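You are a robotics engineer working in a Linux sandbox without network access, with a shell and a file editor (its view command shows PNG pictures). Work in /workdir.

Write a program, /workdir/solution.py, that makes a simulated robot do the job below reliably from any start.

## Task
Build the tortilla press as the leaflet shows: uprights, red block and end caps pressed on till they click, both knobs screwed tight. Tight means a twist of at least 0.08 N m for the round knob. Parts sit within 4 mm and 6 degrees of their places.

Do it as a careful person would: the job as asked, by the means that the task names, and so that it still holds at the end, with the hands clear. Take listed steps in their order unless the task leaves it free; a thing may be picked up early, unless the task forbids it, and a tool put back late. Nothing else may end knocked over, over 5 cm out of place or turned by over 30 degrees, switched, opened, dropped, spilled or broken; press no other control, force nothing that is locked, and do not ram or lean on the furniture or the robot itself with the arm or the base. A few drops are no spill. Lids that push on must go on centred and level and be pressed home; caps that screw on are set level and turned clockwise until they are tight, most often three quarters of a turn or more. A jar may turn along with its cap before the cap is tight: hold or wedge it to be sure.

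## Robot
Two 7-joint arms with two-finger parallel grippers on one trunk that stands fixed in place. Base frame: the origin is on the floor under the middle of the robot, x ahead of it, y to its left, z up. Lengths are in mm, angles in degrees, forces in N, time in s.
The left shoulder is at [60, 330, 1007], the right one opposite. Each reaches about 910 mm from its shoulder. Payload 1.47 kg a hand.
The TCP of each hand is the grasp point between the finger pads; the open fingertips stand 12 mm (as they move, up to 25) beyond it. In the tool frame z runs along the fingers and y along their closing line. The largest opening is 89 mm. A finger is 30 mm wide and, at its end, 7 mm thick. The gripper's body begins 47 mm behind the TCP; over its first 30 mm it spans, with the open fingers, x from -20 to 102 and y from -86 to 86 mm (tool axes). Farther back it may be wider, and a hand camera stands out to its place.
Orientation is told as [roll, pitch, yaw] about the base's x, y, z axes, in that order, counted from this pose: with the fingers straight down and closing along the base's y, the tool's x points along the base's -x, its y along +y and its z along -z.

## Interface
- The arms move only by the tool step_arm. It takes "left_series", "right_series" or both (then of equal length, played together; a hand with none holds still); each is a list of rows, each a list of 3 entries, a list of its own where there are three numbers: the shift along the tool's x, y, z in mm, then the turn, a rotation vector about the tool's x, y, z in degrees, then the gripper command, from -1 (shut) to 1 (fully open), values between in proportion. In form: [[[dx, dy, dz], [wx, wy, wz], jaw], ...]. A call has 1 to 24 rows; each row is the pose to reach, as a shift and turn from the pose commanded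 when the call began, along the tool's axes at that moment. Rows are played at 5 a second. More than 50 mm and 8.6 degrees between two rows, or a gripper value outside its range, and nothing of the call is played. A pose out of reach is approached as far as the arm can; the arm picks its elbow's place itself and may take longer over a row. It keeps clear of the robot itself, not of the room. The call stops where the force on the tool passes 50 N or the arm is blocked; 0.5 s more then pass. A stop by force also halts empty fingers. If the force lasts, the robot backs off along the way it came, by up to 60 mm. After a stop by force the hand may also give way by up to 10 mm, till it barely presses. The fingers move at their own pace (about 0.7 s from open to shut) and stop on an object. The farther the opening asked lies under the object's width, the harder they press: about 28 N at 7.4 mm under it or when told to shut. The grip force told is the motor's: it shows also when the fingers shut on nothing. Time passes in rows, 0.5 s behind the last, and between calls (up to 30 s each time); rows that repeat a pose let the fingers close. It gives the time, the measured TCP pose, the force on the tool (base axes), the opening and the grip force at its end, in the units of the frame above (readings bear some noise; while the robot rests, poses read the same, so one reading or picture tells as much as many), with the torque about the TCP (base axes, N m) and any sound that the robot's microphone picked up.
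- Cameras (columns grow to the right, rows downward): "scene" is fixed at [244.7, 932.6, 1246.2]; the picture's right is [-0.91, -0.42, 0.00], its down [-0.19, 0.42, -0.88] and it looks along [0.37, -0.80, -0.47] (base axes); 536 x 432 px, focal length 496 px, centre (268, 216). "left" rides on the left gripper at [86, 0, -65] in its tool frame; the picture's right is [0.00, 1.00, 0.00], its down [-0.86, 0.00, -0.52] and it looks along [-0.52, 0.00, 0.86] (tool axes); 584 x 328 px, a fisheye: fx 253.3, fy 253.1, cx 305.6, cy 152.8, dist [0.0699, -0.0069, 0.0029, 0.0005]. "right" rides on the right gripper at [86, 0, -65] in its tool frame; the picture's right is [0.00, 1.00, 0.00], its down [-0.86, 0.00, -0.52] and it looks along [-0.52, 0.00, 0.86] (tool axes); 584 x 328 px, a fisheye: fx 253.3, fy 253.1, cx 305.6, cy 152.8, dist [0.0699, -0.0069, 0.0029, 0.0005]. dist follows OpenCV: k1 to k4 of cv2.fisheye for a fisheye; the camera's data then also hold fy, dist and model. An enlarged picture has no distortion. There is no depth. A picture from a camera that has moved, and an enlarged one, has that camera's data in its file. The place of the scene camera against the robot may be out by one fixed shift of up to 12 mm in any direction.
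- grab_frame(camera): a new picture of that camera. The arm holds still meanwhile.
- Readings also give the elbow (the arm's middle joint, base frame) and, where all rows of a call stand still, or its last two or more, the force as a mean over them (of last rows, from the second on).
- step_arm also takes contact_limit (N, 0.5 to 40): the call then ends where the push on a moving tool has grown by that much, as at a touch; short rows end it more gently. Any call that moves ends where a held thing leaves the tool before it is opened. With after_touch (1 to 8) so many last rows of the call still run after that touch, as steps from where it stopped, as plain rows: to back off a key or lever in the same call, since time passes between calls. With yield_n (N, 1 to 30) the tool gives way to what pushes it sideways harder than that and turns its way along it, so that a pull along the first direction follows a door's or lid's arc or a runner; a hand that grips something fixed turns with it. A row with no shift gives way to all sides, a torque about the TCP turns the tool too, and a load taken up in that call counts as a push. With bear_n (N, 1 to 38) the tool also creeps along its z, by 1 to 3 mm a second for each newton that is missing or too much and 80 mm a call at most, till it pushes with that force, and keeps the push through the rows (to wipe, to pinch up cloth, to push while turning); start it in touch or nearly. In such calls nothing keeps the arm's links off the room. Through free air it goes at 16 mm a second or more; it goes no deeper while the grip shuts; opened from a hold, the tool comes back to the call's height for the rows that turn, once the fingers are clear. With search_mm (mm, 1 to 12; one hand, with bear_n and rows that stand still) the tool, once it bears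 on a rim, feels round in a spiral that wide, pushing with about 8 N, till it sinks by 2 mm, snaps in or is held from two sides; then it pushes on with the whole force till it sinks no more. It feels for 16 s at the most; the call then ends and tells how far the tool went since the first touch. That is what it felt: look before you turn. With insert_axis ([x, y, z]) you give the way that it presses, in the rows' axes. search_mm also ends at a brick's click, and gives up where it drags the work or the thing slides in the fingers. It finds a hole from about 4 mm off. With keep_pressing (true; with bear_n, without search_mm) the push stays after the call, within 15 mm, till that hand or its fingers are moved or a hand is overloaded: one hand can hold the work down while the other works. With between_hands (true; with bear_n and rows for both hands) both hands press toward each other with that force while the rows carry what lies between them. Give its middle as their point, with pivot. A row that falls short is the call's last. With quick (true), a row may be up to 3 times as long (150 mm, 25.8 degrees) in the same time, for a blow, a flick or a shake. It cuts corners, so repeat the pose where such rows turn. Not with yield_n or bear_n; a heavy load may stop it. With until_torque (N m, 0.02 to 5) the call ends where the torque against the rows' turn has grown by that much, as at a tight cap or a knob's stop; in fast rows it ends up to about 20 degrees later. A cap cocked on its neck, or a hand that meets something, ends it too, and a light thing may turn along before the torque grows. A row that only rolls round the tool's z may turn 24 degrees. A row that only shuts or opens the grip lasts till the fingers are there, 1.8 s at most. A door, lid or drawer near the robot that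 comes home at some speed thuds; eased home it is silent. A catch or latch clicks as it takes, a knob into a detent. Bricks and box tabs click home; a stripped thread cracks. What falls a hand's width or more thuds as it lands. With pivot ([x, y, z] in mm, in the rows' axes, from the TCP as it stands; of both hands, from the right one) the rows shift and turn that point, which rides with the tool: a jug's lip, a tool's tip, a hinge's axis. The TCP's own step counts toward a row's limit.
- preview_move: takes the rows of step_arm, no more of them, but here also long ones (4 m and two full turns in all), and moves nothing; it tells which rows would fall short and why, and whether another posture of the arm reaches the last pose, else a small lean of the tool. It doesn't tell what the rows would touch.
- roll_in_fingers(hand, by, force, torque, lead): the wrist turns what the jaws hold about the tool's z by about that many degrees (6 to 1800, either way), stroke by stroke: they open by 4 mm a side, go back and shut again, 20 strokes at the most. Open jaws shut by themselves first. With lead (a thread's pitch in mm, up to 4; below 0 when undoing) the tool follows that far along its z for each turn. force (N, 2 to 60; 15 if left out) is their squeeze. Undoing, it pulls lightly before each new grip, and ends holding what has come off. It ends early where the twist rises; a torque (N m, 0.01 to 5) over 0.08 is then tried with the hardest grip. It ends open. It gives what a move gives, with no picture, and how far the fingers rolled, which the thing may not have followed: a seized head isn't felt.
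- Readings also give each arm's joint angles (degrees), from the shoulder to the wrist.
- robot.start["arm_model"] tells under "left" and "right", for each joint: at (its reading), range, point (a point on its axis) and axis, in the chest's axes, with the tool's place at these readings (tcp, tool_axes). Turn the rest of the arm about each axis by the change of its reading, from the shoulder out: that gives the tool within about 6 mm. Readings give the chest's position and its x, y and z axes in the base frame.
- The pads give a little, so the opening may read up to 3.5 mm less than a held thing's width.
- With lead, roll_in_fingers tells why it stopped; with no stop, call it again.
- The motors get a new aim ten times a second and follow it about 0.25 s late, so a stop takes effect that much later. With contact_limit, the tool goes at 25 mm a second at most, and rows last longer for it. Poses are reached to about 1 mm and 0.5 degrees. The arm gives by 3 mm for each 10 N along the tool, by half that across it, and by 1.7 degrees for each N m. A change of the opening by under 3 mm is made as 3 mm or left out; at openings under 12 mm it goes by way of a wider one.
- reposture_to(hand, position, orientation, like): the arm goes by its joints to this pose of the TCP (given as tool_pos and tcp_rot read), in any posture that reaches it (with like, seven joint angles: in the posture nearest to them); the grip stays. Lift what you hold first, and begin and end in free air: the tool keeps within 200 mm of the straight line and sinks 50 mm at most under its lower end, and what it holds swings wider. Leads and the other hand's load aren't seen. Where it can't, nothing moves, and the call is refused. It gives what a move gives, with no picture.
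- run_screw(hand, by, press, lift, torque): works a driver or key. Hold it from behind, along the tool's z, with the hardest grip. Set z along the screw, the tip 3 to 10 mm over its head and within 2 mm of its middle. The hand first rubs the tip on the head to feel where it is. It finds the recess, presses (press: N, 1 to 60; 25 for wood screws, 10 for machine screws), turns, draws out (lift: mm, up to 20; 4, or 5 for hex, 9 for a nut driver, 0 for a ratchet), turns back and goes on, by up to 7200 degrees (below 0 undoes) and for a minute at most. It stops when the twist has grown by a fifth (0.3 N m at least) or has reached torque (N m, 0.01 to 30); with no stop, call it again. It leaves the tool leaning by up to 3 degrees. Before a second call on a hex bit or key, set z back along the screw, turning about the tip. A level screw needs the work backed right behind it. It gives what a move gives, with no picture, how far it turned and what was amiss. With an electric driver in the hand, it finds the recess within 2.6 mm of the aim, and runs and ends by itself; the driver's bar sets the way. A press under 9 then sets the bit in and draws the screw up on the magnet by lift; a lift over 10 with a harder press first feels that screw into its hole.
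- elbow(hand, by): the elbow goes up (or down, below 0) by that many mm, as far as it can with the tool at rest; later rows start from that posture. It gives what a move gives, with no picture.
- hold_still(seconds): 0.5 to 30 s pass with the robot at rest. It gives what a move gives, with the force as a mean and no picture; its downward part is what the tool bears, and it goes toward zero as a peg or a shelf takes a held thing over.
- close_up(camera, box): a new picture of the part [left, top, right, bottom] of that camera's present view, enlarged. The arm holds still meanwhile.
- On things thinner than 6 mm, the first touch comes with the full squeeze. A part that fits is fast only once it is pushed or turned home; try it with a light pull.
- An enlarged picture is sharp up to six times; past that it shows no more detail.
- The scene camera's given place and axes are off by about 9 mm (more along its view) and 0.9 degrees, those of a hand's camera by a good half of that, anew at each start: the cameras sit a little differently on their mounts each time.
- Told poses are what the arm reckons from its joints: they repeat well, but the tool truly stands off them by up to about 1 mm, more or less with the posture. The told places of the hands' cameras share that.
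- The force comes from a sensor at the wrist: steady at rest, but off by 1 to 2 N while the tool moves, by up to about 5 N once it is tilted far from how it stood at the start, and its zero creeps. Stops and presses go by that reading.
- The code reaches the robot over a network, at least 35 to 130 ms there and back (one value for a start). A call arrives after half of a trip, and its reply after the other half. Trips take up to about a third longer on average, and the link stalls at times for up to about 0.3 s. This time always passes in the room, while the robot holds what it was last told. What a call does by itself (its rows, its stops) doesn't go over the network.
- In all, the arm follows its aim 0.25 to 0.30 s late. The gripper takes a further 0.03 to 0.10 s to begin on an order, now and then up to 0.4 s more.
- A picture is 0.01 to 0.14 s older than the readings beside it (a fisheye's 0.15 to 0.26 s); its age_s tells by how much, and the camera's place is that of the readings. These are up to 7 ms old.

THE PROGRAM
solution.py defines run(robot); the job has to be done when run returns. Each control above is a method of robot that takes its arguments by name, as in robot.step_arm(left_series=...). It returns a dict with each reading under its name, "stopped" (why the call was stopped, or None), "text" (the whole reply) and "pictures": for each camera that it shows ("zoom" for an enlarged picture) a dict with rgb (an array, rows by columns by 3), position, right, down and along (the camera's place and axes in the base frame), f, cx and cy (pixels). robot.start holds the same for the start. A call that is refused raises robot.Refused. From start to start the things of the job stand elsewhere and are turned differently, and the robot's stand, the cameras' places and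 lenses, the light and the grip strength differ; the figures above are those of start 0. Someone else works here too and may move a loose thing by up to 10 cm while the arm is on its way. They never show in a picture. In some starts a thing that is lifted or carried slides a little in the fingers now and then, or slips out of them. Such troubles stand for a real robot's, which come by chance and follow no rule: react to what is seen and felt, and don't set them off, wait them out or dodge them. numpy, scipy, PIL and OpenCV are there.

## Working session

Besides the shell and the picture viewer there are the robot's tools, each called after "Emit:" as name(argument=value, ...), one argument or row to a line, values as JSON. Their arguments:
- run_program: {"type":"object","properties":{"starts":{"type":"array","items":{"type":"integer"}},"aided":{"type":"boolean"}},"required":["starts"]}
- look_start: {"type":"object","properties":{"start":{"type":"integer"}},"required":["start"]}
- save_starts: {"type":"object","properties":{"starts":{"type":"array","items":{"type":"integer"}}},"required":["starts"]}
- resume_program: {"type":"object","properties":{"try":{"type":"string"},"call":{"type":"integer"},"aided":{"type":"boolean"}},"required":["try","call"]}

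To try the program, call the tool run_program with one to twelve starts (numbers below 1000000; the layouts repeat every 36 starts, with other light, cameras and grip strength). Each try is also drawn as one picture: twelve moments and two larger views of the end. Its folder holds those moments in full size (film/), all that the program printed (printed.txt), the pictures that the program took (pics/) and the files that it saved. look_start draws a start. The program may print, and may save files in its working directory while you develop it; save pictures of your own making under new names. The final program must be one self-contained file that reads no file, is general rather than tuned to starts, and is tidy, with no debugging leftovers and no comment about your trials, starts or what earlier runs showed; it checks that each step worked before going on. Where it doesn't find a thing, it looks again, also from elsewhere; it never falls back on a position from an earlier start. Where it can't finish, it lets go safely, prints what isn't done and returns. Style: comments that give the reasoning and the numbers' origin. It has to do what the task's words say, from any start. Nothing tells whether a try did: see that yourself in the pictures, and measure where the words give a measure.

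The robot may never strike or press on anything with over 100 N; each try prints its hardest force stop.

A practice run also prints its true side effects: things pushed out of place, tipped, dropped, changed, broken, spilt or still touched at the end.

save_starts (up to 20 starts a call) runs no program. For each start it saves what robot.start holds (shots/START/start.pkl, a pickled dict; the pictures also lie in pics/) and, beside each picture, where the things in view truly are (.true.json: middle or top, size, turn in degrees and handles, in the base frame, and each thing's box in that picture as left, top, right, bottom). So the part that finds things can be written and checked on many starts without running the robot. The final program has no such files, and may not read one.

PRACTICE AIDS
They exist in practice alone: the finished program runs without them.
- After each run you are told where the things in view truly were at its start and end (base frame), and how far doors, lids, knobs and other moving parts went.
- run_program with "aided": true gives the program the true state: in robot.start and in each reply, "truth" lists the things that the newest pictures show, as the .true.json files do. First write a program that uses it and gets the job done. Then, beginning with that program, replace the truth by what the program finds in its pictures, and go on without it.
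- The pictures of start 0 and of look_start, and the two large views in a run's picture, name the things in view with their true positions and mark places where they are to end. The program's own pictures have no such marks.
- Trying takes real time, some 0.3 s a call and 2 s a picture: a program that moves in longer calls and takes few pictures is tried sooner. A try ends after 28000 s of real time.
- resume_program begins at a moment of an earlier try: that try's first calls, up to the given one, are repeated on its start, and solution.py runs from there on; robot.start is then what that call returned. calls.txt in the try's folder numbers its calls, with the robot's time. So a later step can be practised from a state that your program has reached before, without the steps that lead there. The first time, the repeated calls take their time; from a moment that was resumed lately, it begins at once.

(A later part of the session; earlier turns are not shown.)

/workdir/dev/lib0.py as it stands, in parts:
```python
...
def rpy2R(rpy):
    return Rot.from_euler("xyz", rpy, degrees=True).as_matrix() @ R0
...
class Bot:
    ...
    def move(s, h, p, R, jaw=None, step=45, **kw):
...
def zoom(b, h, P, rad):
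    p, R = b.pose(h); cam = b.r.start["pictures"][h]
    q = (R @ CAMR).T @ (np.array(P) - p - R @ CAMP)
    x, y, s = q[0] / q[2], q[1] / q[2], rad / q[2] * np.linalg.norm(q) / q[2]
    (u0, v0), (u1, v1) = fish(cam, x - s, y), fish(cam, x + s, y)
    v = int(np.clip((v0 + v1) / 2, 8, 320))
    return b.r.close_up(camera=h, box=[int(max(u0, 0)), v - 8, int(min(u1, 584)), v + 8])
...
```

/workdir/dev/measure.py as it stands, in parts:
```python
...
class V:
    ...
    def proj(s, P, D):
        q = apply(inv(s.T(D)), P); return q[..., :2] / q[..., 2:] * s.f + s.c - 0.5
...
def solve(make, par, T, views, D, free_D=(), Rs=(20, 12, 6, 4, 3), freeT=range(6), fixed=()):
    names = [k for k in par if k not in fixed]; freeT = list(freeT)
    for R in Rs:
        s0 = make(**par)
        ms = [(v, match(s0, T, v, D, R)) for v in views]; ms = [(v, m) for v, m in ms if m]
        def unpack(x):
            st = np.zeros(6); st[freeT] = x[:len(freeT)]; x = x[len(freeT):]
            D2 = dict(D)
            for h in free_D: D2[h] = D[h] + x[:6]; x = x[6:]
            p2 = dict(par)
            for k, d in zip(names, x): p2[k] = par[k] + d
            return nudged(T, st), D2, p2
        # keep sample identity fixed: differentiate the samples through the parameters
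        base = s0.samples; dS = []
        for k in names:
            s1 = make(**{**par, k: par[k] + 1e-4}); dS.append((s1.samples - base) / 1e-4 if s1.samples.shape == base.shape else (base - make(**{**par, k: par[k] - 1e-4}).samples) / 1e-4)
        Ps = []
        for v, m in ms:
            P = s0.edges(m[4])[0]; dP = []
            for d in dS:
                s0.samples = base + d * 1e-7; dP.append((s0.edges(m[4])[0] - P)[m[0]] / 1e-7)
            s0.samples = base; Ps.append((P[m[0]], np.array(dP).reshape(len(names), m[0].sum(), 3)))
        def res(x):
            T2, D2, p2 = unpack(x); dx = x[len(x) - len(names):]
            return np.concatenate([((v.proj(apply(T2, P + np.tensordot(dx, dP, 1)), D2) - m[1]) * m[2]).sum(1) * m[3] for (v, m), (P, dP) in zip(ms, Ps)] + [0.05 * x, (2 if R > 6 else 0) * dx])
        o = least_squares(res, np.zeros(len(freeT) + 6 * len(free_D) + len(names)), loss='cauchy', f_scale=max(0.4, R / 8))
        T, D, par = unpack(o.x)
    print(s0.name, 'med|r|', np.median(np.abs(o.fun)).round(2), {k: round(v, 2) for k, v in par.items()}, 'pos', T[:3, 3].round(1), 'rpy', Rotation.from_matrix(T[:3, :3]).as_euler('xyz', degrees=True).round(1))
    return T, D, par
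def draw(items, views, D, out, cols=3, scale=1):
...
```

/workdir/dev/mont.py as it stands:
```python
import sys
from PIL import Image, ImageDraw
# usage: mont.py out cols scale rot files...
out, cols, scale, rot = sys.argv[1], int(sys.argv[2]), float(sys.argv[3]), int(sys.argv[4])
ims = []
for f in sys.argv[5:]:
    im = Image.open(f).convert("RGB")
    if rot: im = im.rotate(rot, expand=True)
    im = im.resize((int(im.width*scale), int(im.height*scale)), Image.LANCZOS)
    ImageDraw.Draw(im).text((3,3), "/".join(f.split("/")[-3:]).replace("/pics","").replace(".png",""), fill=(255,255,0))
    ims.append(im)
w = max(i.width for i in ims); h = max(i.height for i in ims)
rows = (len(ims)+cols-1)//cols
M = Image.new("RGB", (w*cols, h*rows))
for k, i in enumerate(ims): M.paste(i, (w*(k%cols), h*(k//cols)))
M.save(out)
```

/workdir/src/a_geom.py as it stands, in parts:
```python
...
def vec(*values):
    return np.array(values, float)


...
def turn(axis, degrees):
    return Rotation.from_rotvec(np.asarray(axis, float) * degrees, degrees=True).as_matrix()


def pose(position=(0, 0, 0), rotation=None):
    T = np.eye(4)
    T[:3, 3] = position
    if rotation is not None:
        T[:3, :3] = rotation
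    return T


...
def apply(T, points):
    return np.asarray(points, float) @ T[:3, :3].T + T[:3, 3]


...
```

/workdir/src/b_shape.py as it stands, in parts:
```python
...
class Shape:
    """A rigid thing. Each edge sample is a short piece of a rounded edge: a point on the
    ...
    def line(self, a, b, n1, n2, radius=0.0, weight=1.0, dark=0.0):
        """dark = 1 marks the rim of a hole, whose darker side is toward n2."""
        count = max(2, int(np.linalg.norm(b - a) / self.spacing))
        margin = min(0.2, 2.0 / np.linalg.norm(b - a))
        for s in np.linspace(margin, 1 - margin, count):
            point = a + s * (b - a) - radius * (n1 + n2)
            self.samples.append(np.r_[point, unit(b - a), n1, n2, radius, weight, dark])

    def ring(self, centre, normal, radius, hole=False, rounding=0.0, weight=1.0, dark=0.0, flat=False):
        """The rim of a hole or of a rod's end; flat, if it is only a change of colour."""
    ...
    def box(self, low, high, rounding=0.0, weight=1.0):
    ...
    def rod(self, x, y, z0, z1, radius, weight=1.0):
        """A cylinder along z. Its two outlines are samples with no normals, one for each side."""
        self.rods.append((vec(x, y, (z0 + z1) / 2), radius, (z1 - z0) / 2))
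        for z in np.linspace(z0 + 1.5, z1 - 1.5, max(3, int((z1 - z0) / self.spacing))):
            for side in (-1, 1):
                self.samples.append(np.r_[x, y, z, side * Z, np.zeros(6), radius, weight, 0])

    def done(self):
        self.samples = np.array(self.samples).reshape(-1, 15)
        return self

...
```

View /tmp/m.png

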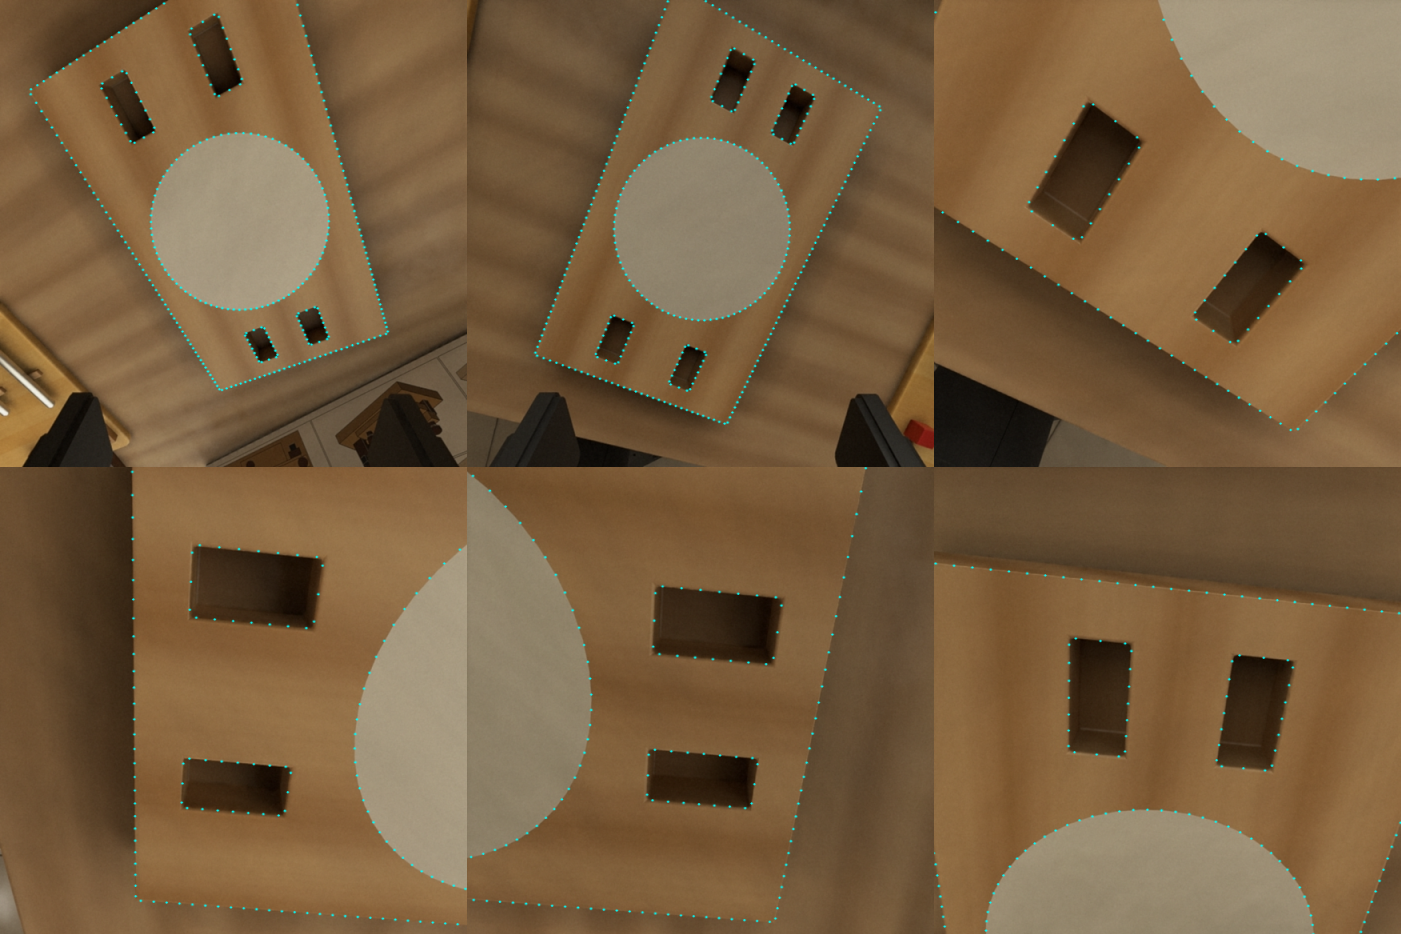

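```bash
cd /workdir; sed -i 's/{k: round(v, 2) for k, v in par.items()}/" ".join(f"{k}={v:.2f}" for k, v in par.items())/' dev/measure.py; cat > dev/m2.py <<'EOF'
exec(open('/workdir/dev/measure.py').read())
fs = sorted(glob.glob('/workdir/runs/007_start5/pics/*zoom.png'))
vs = [V(f, 'right' if i < 28 else 'left') for i, f in enumerate(fs)]
D = {'left': np.zeros(6), 'right': vec(-0.91,-0.9,-4.97,-0.075,-0.54,-0.16)}
def plate(L, W, H, r0, r1, rw, rh, hx, hr, sx, sy, sh, sr, tx, tz, tr, rb):
    s = Shape('plate', 5); s.box((-L/2, -W/2, 0), (L/2, W/2, H)); s.box((r0, -rw/2, rb), (r1, rw/2, rh))
    s.ring(vec(hx, 0, rh), Z, hr, hole=True); s.rod(sx, sy, H, H + sh, sr); s.ring(vec(sx, sy, H + sh), Z, sr - 0.5)
    for sg in (-1, 1): s.ring(vec(tx, sg * rw/2, tz), sg * Y, tr, hole=True)
    return s.done()
par = dict(L=150, W=150, H=14, r0=-120, r1=60, rw=40, rh=38, hx=0, hr=5.5, sx=45, sy=-50, sh=11, sr=3, tx=-105, tz=26, tr=5.5, rb=14)
T = pose((654, 387, 750), turn(Z, -30)) @ pose((22.5, 0, 0))
T, D, par = solve(plate, par, T, vs[28:32], D, ['left'], freeT=(0, 1, 5), fixed=list(par), Rs=(25,20,12))
T, D, par = solve(plate, par, T, vs[28:32], D, ['left'], freeT=(0, 1, 5), fixed=('W','rb'), Rs=(12,8,6,6,6,5,3))
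print(D)
draw([(plate(**par), T)], vs[28:32], D, '/tmp/m.png', cols=2, scale=1.2)
EOF
time python3 dev/m2.py
```

```text
plate med|r| 1.15 L=150.00 W=150.00 H=14.00 r0=-120.00 r1=60.00 rw=40.00 rh=38.00 hx=0.00 hr=5.50 sx=45.00 sy=-50.00 sh=11.00 sr=3.00 tx=-105.00 tz=26.00 tr=5.50 rb=14.00 pos [674.4 375.4 750. ] rpy [  0.    0.  -30.6]
plate med|r| 0.15 L=150.12 W=150.00 H=13.95 r0=-119.67 r1=59.83 rw=43.67 rh=37.67 hx=-2.97 hr=6.79 sx=46.32 sy=-50.85 sh=12.44 sr=0.57 tx=-103.61 tz=33.89 tr=0.08 rb=14.00 pos [674.4 375.5 750. ] rpy [  0.    0.  -30.1]
{'left': array([ 1.72963966, -3.37970505,  3.7615246 ,  0.28357913,  0.26751402,
       -0.32428375]), 'right': array([-0.91 , -0.9  , -4.97 , -0.075, -0.54 , -0.16 ])}
real	0m4.268s
user	0m5.216s
sys	0m0.218s
```

View /tmp/m.png

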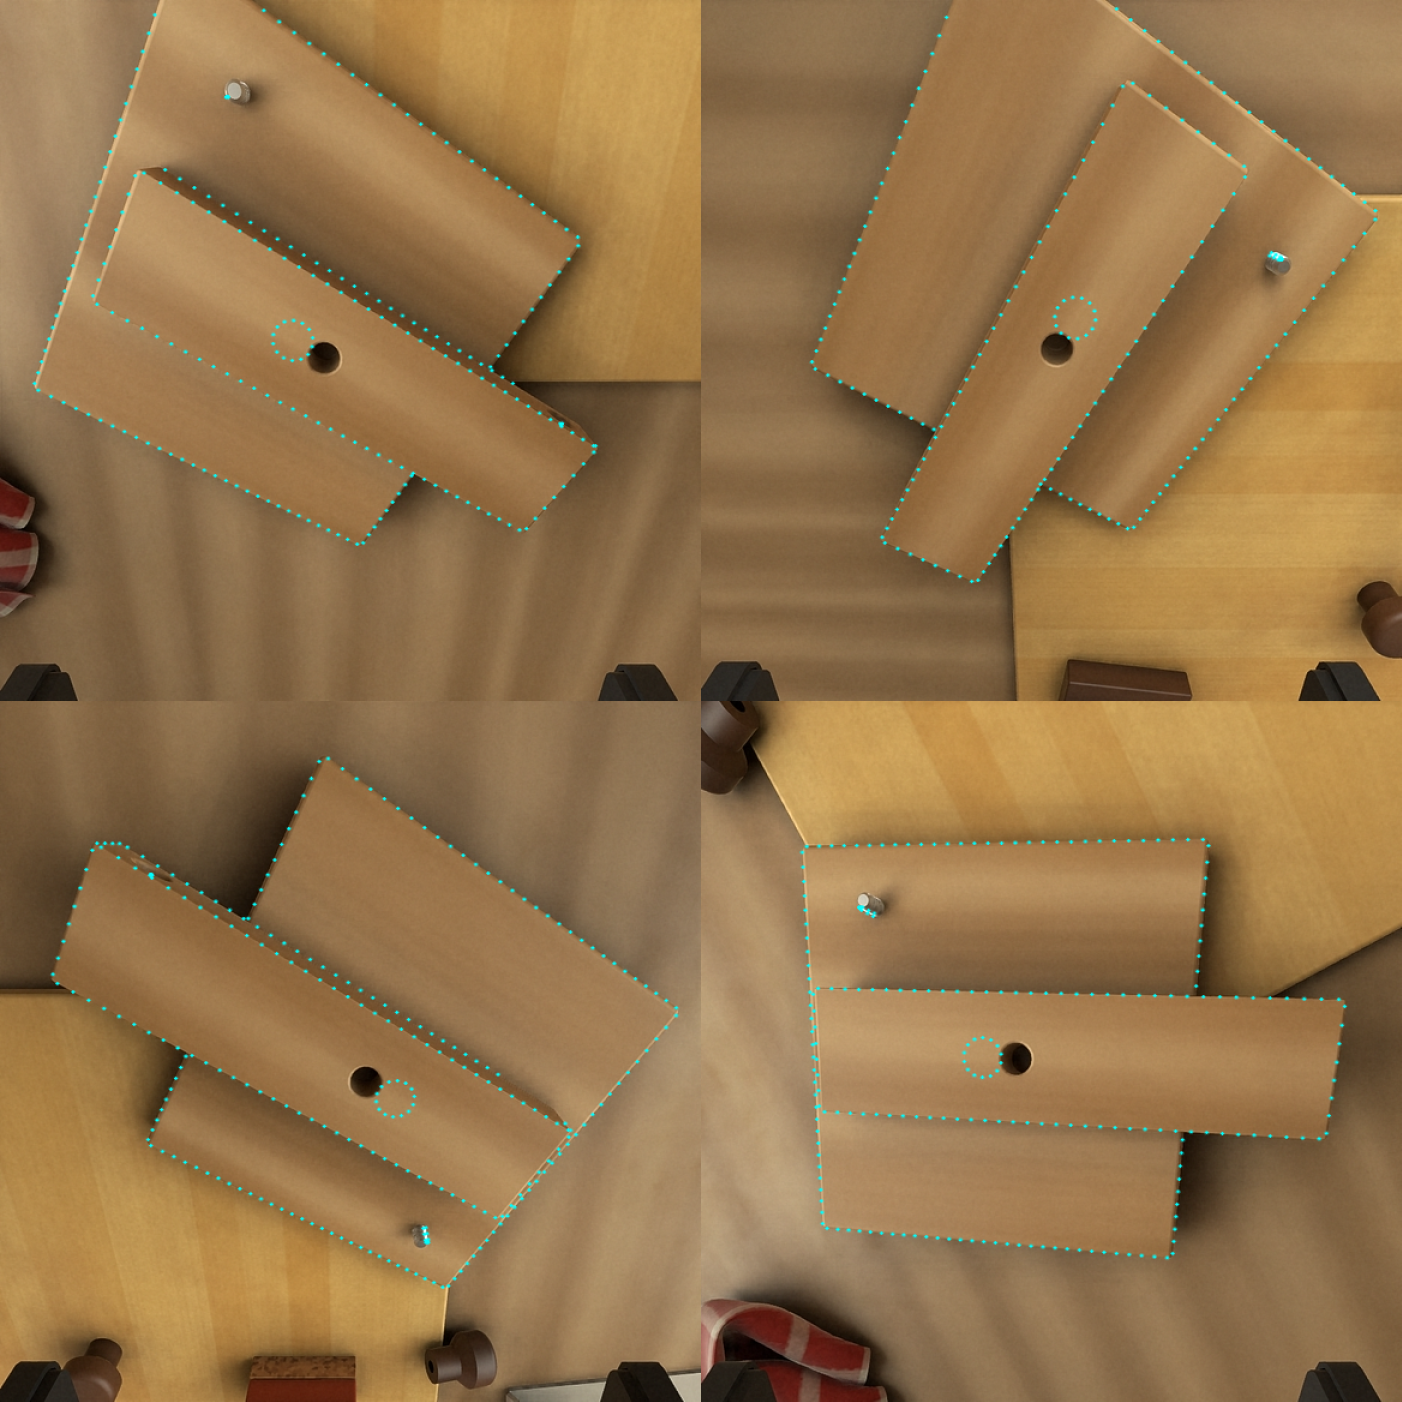

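```bash
cd /workdir; cat > dev/m2.py <<'EOF'
exec(open('/workdir/dev/measure.py').read())
fs = sorted(glob.glob('/workdir/runs/007_start5/pics/*zoom.png'))
vs = [V(f, 'right' if i < 28 else 'left') for i, f in enumerate(fs)]
D = {'left': vec(1.73,-3.38,3.76,.284,.268,-.324), 'right': vec(-0.91,-0.9,-4.97,-0.075,-0.54,-0.16)}
def plate(L, W, H, r0, r1, rw, rh, hx, hr, sx, sy, sh, sr, tx, tz, tr, rb):
    s = Shape('plate', 5); s.box((-L/2, -W/2, 0), (L/2, W/2, H)); s.box((r0, -rw/2, rb), (r1, rw/2, rh))
    s.ring(vec(hx, 0, rh), Z, hr, hole=True); s.rod(sx, sy, H, H + sh, sr); s.ring(vec(sx, sy, H + sh), Z, sr - 0.5)
    for sg in (-1, 1): s.ring(vec(tx, sg * rw/2, tz), sg * Y, tr, hole=True)
    return s.done()
par = dict(L=150, W=150, H=14, r0=-120, r1=60, rw=44, rh=38, hx=-15, hr=5.5, sx=45, sy=-52, sh=11, sr=3, tx=-105, tz=26, tr=5.5, rb=14)
T = pose((674.4, 375.5, 750), turn(Z, -30.1))
T, D, par = solve(plate, par, T, vs[28:32], D, ['left'], freeT=(0, 1, 5), fixed=('W','rb','sr','tr'), Rs=(8,6,5,4,3))
print(D['left'].round(2))
out=[]
def up(W, H, L, hz, hr, r):
    s = Shape('upright', 3); s.box((-W/2, -H/2, -L/2), (W/2, H/2, L/2), r)
    for sg in (-1, 1): s.ring(vec(0, sg*H/2, L/2 - hz), sg*Y, hr, hole=True)
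    return s.done()
def lying(p, yaw): return pose(p, turn(Z, yaw) @ turn(X, 90))
for p, yaw, L, ix in (((775,-355,749), 80, 112, (26,27)), ((786,-409,749), 75, 112, (26,27)), ((455,345,759), 171, 68, (41,42,43))):
    par = dict(W=36, H=18, L=L, hz=16, hr=6, r=1)
    T, _, par = solve(up, par, lying(p, yaw), [vs[i] for i in ix], D, fixed=('H','r'), Rs=(12,10,8,6,5,4))
    out.append((up(**par), T, ix[0]))
def lever(L, W, H, hx, hr, sx, sh, sr, r):
    s = Shape('lever', 4); s.box((-L/2, -W/2, 0), (L/2, W/2, H), r)
    for sg in (-1, 1): s.ring(vec(L/2 - hx, sg*W/2, H/2), sg*Y, hr, hole=True)
    s.rod(-L/2 + sx, 0, H, H + sh, sr); s.ring(vec(-L/2 + sx, 0, H + sh), Z, sr - 0.5)
    return s.done()
par = dict(L=255, W=30, H=26, hx=15, hr=6, sx=18, sh=11, sr=3, r=1.2)
T, _, par = solve(lever, par, pose((489,-454,750), turn(Z, 162)), vs[17:26], D, fixed=('r','L'), freeT=(0,1,5), Rs=(14,12,10,8,6,5,4))
out += [(lever(**par), T, i) for i in (23, 24, 25)]
def pin(W, H, L, sr, r):
    s = Shape('pin', 3); s.box((-W/2, -W/2, -H), (W/2, W/2, 0), r); s.rod(0, 0, 0, L, sr); s.ring(vec(0,0,L), Z, sr, rounding=1)
    return s.done()
for p, L in (((558,-312,760), 92), ((549,-366,760), 78)):
    T0 = pose(p, turn(Z, -2) @ turn(Y, 90)) @ pose((0, 0, 18 - (L + 18) / 2))
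    T, _, par = solve(pin, dict(W=20, H=18, L=L, sr=5, r=1.5), T0, vs[10:14], D, fixed=('r',), Rs=(14,12,10,8,6,5,4))
    out.append((pin(**par), T, 12))
def cap(W, H, hr, r):
    s = Shape('cap', 2); s.box((-W/2, -W/2, 0), (W/2, W/2, H), r); s.ring(vec(0,0,0), -Z, hr, hole=True)
    return s.done()
T, _, par = solve(cap, dict(W=20, H=18, hr=5.5, r=1), pose((424,-307,760), turn(Z,-2) @ turn(Y, 90)), vs[14:17], D, fixed=('r',), Rs=(16,12,10,8,6,5,4))
out.append((cap(**par), T, 16))
def block(L, W, H, r):
    s = Shape('block', 3); s.box((-L/2, -W/2, 0), (L/2, W/2, H), r); return s.done()
T, _, par = solve(block, dict(L=56, W=32, H=20, r=1), pose((630,198,766)), [vs[i] for i in (32,35,38)], D, fixed=('r',), Rs=(16,12,10,8,6,5,4))
def knob(nr, nh, hr, h0, H, br, r):
    s = Shape('knob', 2); s.rod(0,0,0,nh,nr); s.rod(0,0,h0,H-r,hr); s.ring(vec(0,0,0), -Z, nr); s.ring(vec(0,0,0), -Z, br, hole=True)
    s.ring(vec(0,0,h0), -Z, hr); s.ring(vec(0,0,H), Z, hr, rounding=r)
    return s.done()
par=dict(nr=9, nh=15, hr=15, h0=20, H=32, br=3.2, r=3)
T0 = pose((713,217,757), turn(Y, 106)) @ pose((0,0,-16))
T, _, par = solve(knob, par, T0, [vs[i] for i in (33,36,39)], D, fixed=('nh',), Rs=(25,20,16,12,10,8,6,5,4))
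out += [(knob(**par), T, i) for i in (36, 39)]
ims=[]
for s,T,i in out[1:]:
    draw([(s,T)], [vs[i]], D, '/tmp/t.png', cols=1, scale=0.6); ims.append(np.asarray(Image.open('/tmp/t.png')))
while len(ims)%4: ims.append(ims[0]*0)
Image.fromarray(np.vstack([np.hstack(ims[i:i+4]) for i in range(0,len(ims),4)])).save('/tmp/m.png')
EOF
time python3 dev/m2.py
```

```text
plate med|r| 0.15 L=150.13 W=150.00 H=14.03 r0=-119.68 r1=59.82 rw=43.66 rh=37.76 hx=-14.92 hr=5.40 sx=44.86 sy=-52.72 sh=12.11 sr=3.00 tx=-105.55 tz=27.98 tr=5.50 rb=14.00 pos [674.4 375.5 750. ] rpy [  0.    0.  -30.2]
[ 1.83 -3.27  3.71  0.3   0.23 -0.27]
upright med|r| 0.08 W=36.23 H=18.00 L=112.32 hz=18.06 hr=6.36 r=1.00 pos [ 774.9 -354.7  749.5] rpy [89.8  1.  80. ]
upright med|r| 0.19 W=35.55 H=18.00 L=111.99 hz=18.33 hr=5.98 r=1.00 pos [ 786.3 -408.2  749.5] rpy [89.4 -0.1 74.8]
upright med|r| 0.16 W=35.94 H=18.00 L=67.87 hz=18.96 hr=5.96 r=1.00 pos [455.2 345.3 759. ] rpy [ 89.7   1.1 171.4]
lever med|r| 0.21 L=255.00 W=29.73 H=25.97 hx=14.63 hr=7.33 sx=17.86 sh=11.63 sr=2.49 r=1.20 pos [ 488.5 -453.   750. ] rpy [  0.    0.  161.8]
pin med|r| 0.61 W=20.04 H=15.86 L=94.80 sr=4.56 r=1.50 pos [ 518.9 -309.6  759.8] rpy [137.7  86.7 135. ]
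pin med|r| 0.63 W=19.92 H=15.63 L=80.58 sr=4.36 r=1.50 pos [ 516.8 -363.9  760.3] rpy [-133.2   88.6 -135.3]
cap med|r| 0.32 W=19.82 H=17.87 hr=5.53 r=1.00 pos [ 424.6 -306.4  760.9] rpy [-179.8   89.6  178. ]
block med|r| 0.21 L=55.88 W=31.93 H=19.80 r=1.00 pos [630.4 198.4 766. ] rpy [-0.  -0.1  0.3]
knob med|r| 0.52 nr=9.04 nh=15.00 hr=15.02 h0=19.03 H=33.90 br=3.27 r=7.06 pos [697.6 218.2 761.8] rpy [126.8  61.8 120.3]
real	0m6.459s
user	0m6.761s
sys	0m0.351s
```

View /tmp/m.png

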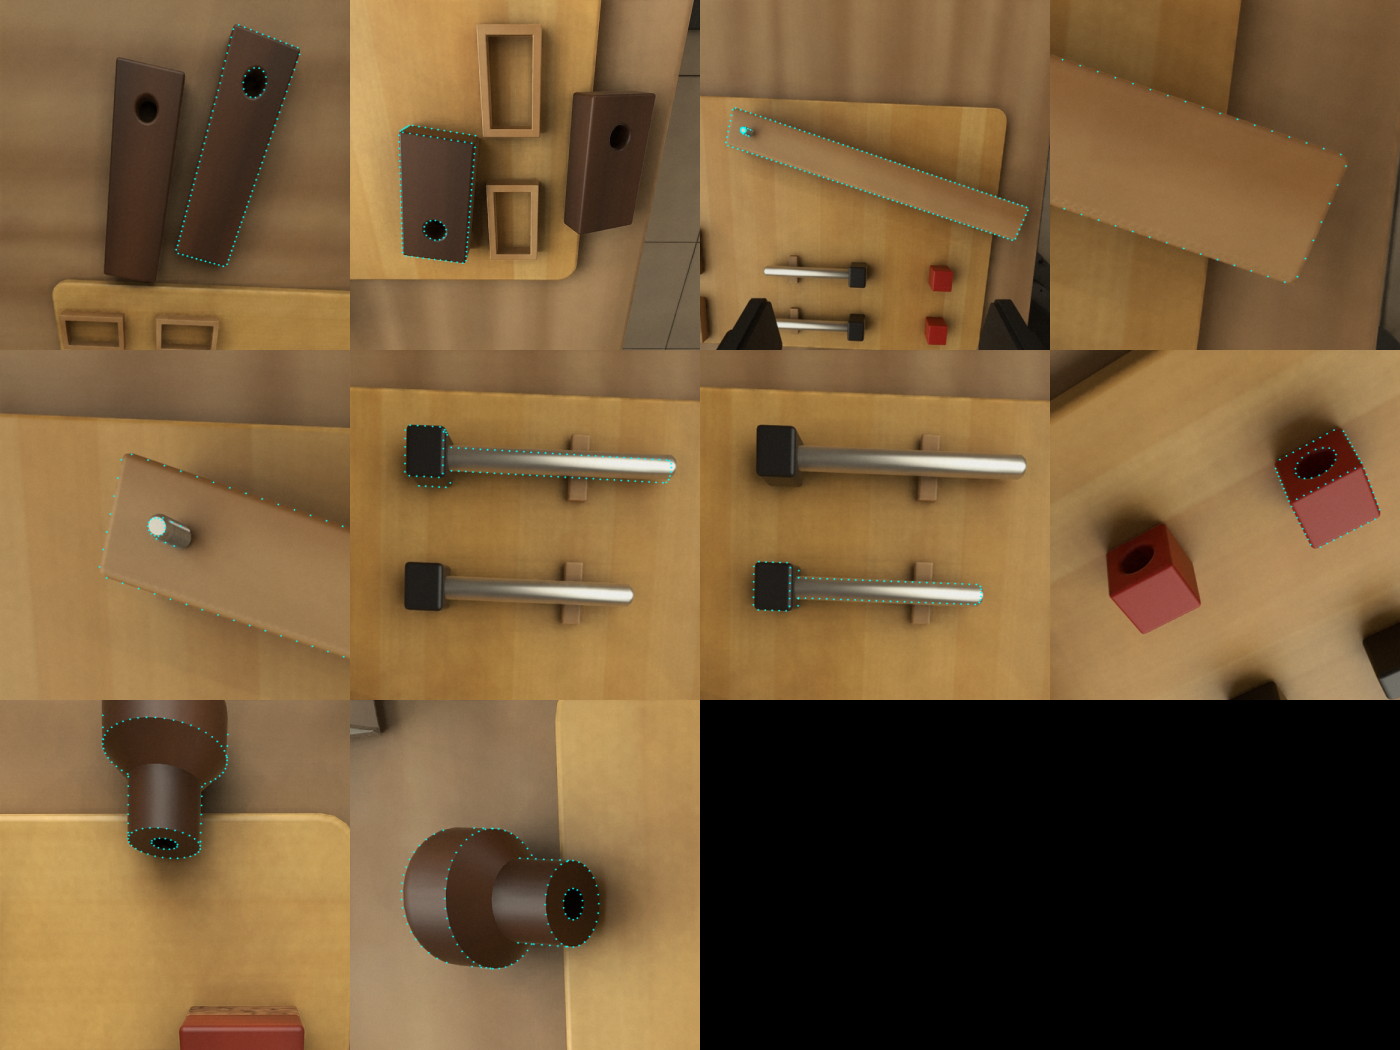

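```bash
cd /workdir
cat dev/lib0.py > solution.py; cat >> solution.py <<'EOF'
def show(r, h, tag):
    print(tag, r["stopped"], r[h+"_tool_pos"], r[h+"_tcp_rot"], r[h+"_contact_force"], r[h+"_torque"], r[h+"_opening"], r[h+"_finger_force"], [l for l in r["text"].split("\n") if "sound" in l or "heard" in l])
def run(robot):
    b = Bot(robot); b.yaw = {"left": 0, "right": 0}
    # the left camera looks at the right gripper
    turn(b, "left", [500, 200, 950], 90, tilt=(-55, 0))
    turn(b, "left", [500, 200, 950], 270, tilt=(-55, 0))
    for yaw, jaws in ((-90, (1, 0.2, -0.5, -1)), (-180, (-1, 1)), (-135, (0,))):
        turn(b, "right", [500, -130, 950], yaw)
        for j in jaws:
            b.jaw["right"] = j
            b.last = robot.step_arm(right_series=[[[0,0,0],[0,0,0],j]]*4)
            show(b.last, "right", j)
            zoom(b, "left", [500, -130, 985], 100)
            if yaw == -90: robot.close_up(camera="right", box=[130, 130, 480, 230])
        zoom(b, "left", [500, -130, 1080], 190)
    turn(b, "left", [400, 400, 1050], 180)
    # turn the base by its web between the cheek mortises
    c = np.array([545, -37, 774.]); yaw0 = -5.4
    def web(a): return c + Rot.from_euler("z", a, degrees=True).apply([-105, 0, 0])
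    b.jaw["right"] = 49 / 44.4 - 1
    turn(b, "right", web(yaw0) + [0, 0, 60], -180 + yaw0)
    show(b.last, "right", "over"); zoom(b, "right", web(yaw0), 70)
    r = b.move("right", web(yaw0) + [0, 0, 6], rpy2R([0, 0, -180 + yaw0]), step=15, contact_limit=8); show(r, "right", "in")
    b.jaw["right"] = -1
    b.last = robot.step_arm(right_series=[[[0,0,0],[0,0,0],-1]]); show(b.last, "right", "shut")
    zoom(b, "right", web(yaw0), 70)
    for a0 in (0, -80):
        p, R = b.pose("right")
        b.last = robot.step_arm(right_series=[[[0,0,0],[0,0,4*k],-1] for k in range(1, 21)], pivot=[105, 0, 0]); show(b.last, "right", "turn")
    b.jaw["right"] = 52 / 44.4 - 1
    b.last = robot.step_arm(right_series=[[[0,0,0],[0,0,0],b.jaw["right"]]]); show(b.last, "right", "open")
    p, R = b.pose("right"); r = b.move("right", p + [0, 0, 150], R); show(r, "right", "up")
    print(r["text"])
    robot.grab_frame(camera="right")
EOF
```

```text
(no output)
```

Emit:
run_program(
  starts=[5],
  aided=true,
)

```text
start 5: the program ran to its end; ended at 52 s after 38 calls; force stops 0; side effects: none; picture: runs/008_start5/film.png
truly, at the start (base frame, mm): press base middle [545.0, -38.0, 757.0], turned -5.0 degrees; press plate middle [654.0, 387.0, 769.0], turned -30.0 degrees; press lever middle [489.0, -454.0, 768.0], turned 162.0 degrees; long pin middle [558.0, -312.0, 760.0], turned -92.0 degrees; short pin middle [549.0, -366.0, 760.0], turned -92.0 degrees; short cheek middle [366.0, 327.0, 756.0], turned -1.0 degrees; short cheek middle [455.0, 345.0, 759.0], turned 171.0 degrees; tall post middle [786.0, -409.0, 749.0], turned 75.0 degrees; tall post middle [775.0, -355.0, 749.0], turned 80.0 degrees; pressure block middle [630.0, 198.0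, 769.0], turned 0.0 degrees; red end cap middle [433.0, -307.0, 760.0], turned -92.0 degrees; red end cap middle [431.0, -361.0, 760.0], turned -92.0 degrees; round knob middle [522.0, 218.0, 766.0], turned 75.0 degrees; round knob middle [713.0, 217.0, 757.0], turned 89.0 degrees; press plate board middle [540.0, 285.0, 750.0], turned -90.0 degrees; cork rest middle [630.0, 198.0, 758.0], turned -90.0 degrees
truly, at the end (base frame, mm): press base middle [548.0, -50.0, 757.0], turned -159.0 degrees; press plate middle [654.0, 387.0, 769.0], turned -30.0 degrees; press lever middle [489.0, -454.0, 768.0], turned 162.0 degrees; long pin middle [558.0, -312.0, 760.0], turned -92.0 degrees; short pin middle [549.0, -366.0, 760.0], turned -92.0 degrees; short cheek middle [366.0, 327.0, 756.0], turned -1.0 degrees; short cheek middle [455.0, 345.0, 759.0], turned 171.0 degrees; tall post middle [786.0, -409.0, 749.0], turned 75.0 degrees; tall post middle [775.0, -355.0, 749.0], turned 80.0 degrees; pressure block middle [630.0, 198.0, 769.0], turned 0.0 degrees; red end cap middle [433.0, -307.0, 760.0], turned -92.0 degrees; red end cap middle [431.0, -361.0, 760.0], turned -92.0 degrees; round knob middle [522.0, 218.0, 766.0], turned 75.0 degrees; round knob middle [713.0, 217.0, 757.0], turned 89.0 degrees; press leaflet middle [869.0, -17.0, 873.0], turned -82.0 degrees; cork rest middle [630.0, 198.0, 758.0], turned -90.0 degrees
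1 None [499.9, -130.6, 950.0] [-0.2, -0.1, -90.0] [-0.1, -0.1, 0.1] [0.01, -0.02, 0.01] 88.8 0.0 []
0.2 None [499.9, -130.6, 950.0] [-0.2, -0.1, -90.0] [-0.1, 0.1, 0.0] [-0.01, -0.01, 0.01] 52.9 0.1 []
-0.5 None [499.9, -130.6, 950.0] [-0.2, -0.1, -90.0] [-0.2, 0.0, 0.1] [0.0, -0.03, 0.01] 21.8 0.0 []
-1 None [499.9, -130.5, 950.0] [-0.2, -0.1, -90.0] [-0.1, 0.0, 0.1] [0.0, -0.02, 0.01] 0.0 21.2 []
-1 None [499.7, -129.7, 950.5] [-0.2, 0.1, -179.9] [-0.2, 0.1, -0.1] [-0.02, -0.02, 0.0] 0.0 21.7 []
1 None [499.7, -129.7, 950.5] [-0.2, 0.1, -179.9] [-0.2, 0.2, 0.1] [-0.02, -0.02, 0.0] 88.8 0.0 []
0 None [500.8, -130.4, 949.4] [0.0, 0.0, -135.0] [0.0, -0.1, 0.1] [0.01, -0.01, 0.01] 44.4 0.1 []
over None [440.4, -27.5, 832.9] [0.2, 0.3, 174.4] [-0.2, -0.2, 0.2] [0.01, -0.01, 0.0] 49.6 0.1 []
in None [440.5, -27.0, 780.6] [0.1, -0.2, 174.5] [-0.2, 0.0, 0.2] [0.0, -0.02, 0.0] 49.6 0.0 []
shut None [440.5, -27.4, 780.8] [0.1, -0.3, 174.5] [-0.6, -2.3, 0.2] [0.22, 0.0, 0.12] 45.1 27.1 []
turn None [537.1, 68.2, 779.3] [0.2, 0.0, 95.7] [1.1, 0.3, 0.0] [0.14, 0.23, 0.71] 48.8 26.7 []
turn None [647.2, -10.0, 779.4] [0.0, 0.2, 15.9] [0.5, -1.4, 0.1] [0.04, -0.04, 0.69] 48.8 26.3 []
open None [647.1, -9.7, 780.5] [0.0, 0.1, 15.5] [-0.6, -2.0, 1.5] [-0.01, 0.01, 0.29] 51.1 0.0 []
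up None [647.1, -10.7, 929.6] [0.0, 0.1, 14.9] [-0.2, -0.2, -0.5] [0.02, -0.01, 0.0] 51.4 0.0 []
t: 51.5
left_tool_pos: [400.0, 400.0, 1049.7]
left_tcp_rot: [-0.1, 0.1, -179.9]
left_contact_force: [0.3, 0.9, 0.3]
left_torque: [-0.13, 0.04, 0.01]
left_opening: 88.8
left_finger_force: 0.0
left_joint angles: [21.2, -29.3, -25.8, 127.8, -12.6, 79.2, 0.8]
left_elbow: [-27.1, 388.0, 1285.9]
right_tool_pos: [647.1, -10.7, 929.6]
right_tcp_rot: [0.0, 0.1, 14.9]
right_contact_force: [-0.2, -0.2, -0.5]
right_torque: [0.02, -0.01, 0.0]
right_opening: 51.4
right_finger_force: 0.0
right_joint angles: [56.7, 57.8, -61.2, 56.7, 48.0, 87.3, 174.6]
right_elbow: [241.9, -137.0, 1142.1]
right joints allow a turn about the tool's z of: [0.0, -360.0]
chest position: [0.2, -0.1, 1007.1]
chest axes: [[1.0, 0.0, -0.0001], [0.0, 1.0, 0.0], [0.0001, 0.0, 1.0]]
```

```bash
cd /workdir
f=($(ls runs/008_start5/pics/*zoom.png)); echo ${#f[@]}; python3 dev/mont.py /tmp/m.png 4 0.7 0 ${f[0]} ${f[2]} ${f[6]} ${f[8]} ${f[9]} ${f[10]} ${f[11]} ${f[13]} ${f[1]} ${f[3]} ${f[5]} ${f[15]}
```

```text
16
```

View /tmp/m.png

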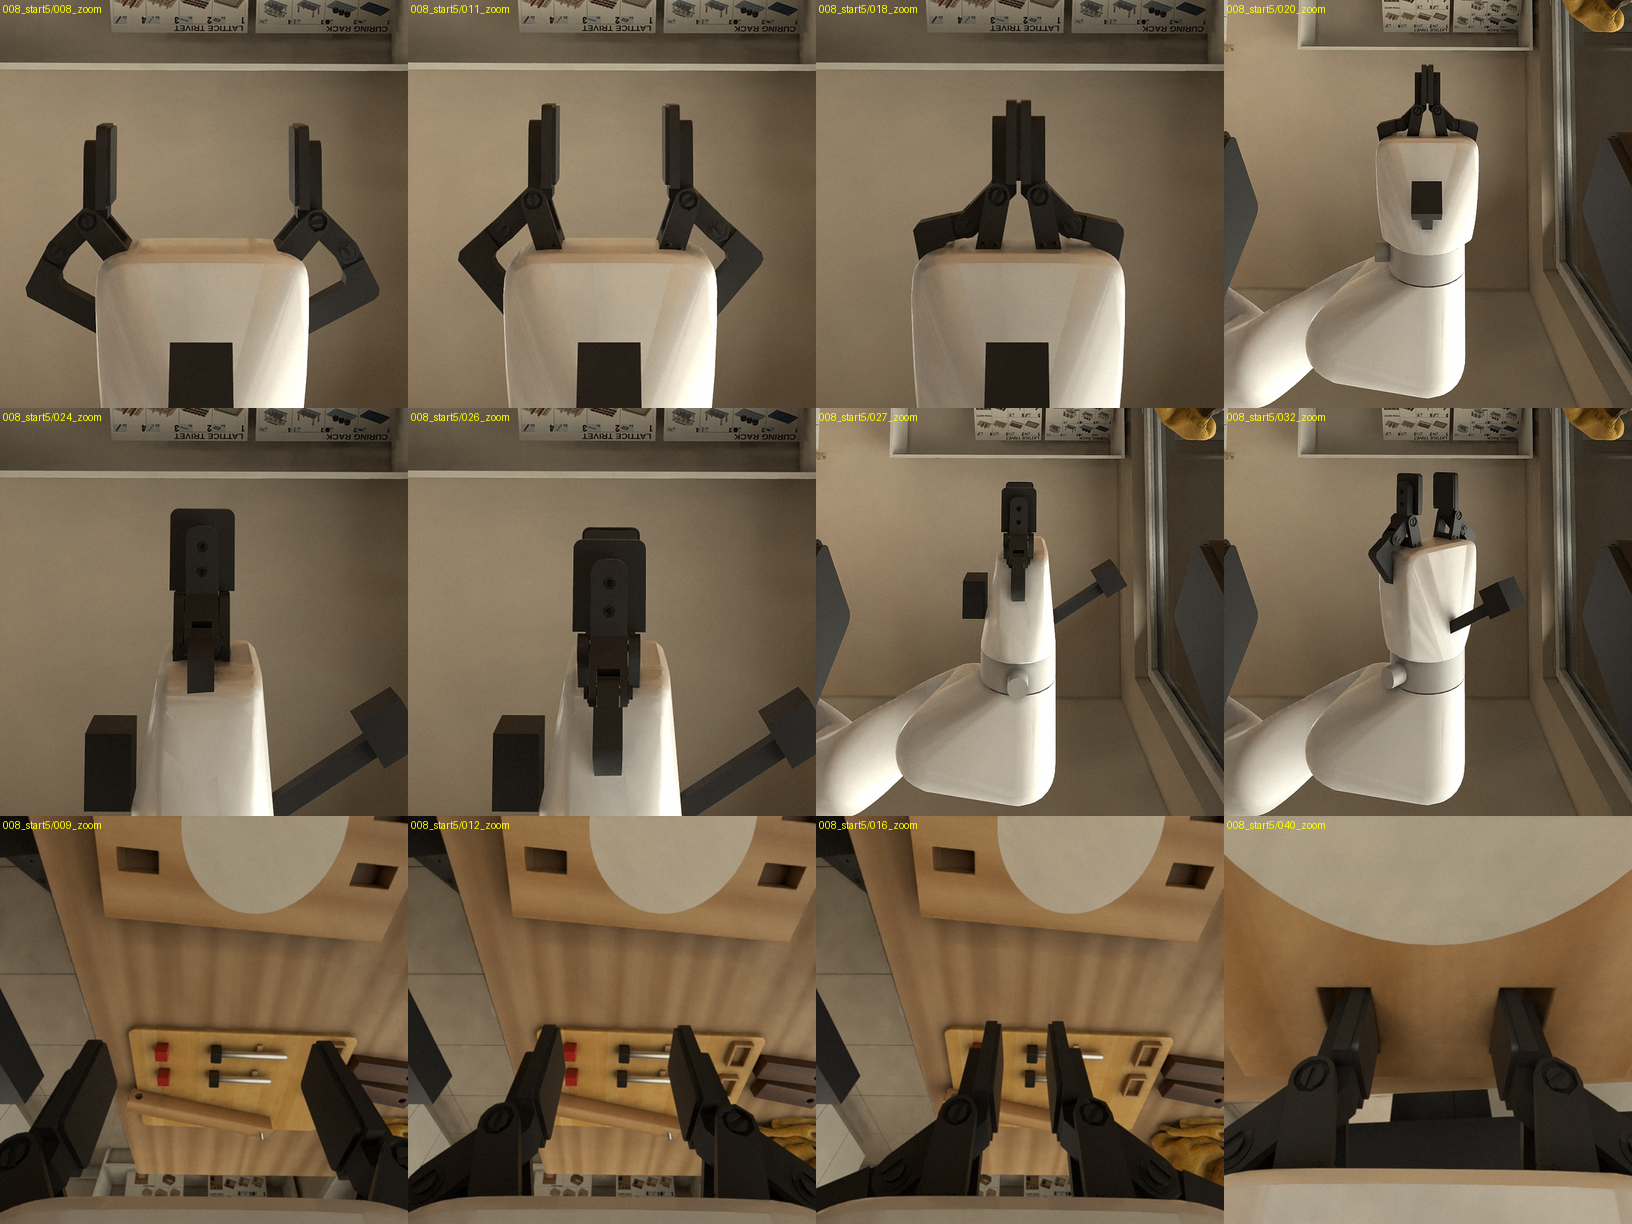

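```bash
cd /workdir; cat > dev/m3.py <<'EOF'
exec(open('/workdir/dev/measure.py').read())
fs = sorted(glob.glob('/workdir/runs/008_start5/pics/*zoom.png'))
D = {'left': vec(1.83,-3.27,3.71,.3,.23,-.27)}
R0 = np.diag([-1.,1,-1])
def ortho(i, p, yaw, ax, ur, zr, s, off=0, grid=10):
    v = V(fs[i], 'left'); T = pose(p, turn(Z, yaw) @ R0)
    U, W = np.meshgrid(np.arange(*ur, 1/s), np.arange(*zr, 1/s))
    P = U[..., None] * ax + W[..., None] * Z + off
    uv = v.proj(apply(T, P), D).astype(np.float32)
    im = cv2.remap((255*(v.rgb/255.)**0.5).astype(np.uint8), uv[..., 0], uv[..., 1], cv2.INTER_CUBIC)
    o = im.copy()
    for u in range(ur[0], ur[1], grid):
        cv2.line(o, (int((u-ur[0])*s), 0), (int((u-ur[0])*s), 2000), (0,255,255) if u%50 else (255,0,0), 1)
    for z in range(zr[0], zr[1], grid):
        cv2.line(o, (0, int((z-zr[0])*s)), (2000, int((z-zr[0])*s)), (0,255,255) if z%50 else (255,0,0), 1)
    im = cv2.addWeighted(im, .7, o, .3, 0)
    for u in range(ur[0], ur[1], 2*grid): cv2.putText(im, str(u), (int((u-ur[0])*s)+1, 10), 0, 0.35, (255,255,0))
    for z in range(zr[0], zr[1], 2*grid): cv2.putText(im, str(z), (0, int((z-zr[0])*s)-1), 0, 0.35, (255,255,0))
    return im
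a = [ortho(i, (499.9,-130.6,950), -90, Y, (0,100), (-110,30), 4) for i in (0,2,4,6)]
b = [ortho(8, (499.7,-129.7,950.5), 180, X, (-70,130), (-110,30), 4), ortho(10, (499.7,-129.7,950.5), 180, X, (-140,140), (-310,40), 1.6, grid=20)]
c = ortho(7, (499.9,-130.6,950), -90, Y, (-110,110), (-310,40), 1.6, grid=20)
Image.fromarray(np.vstack([np.hstack(a), np.hstack(b+[c])])).save('/tmp/m.png')
EOF
python3 dev/m3.py
```

```text
(no output)
```

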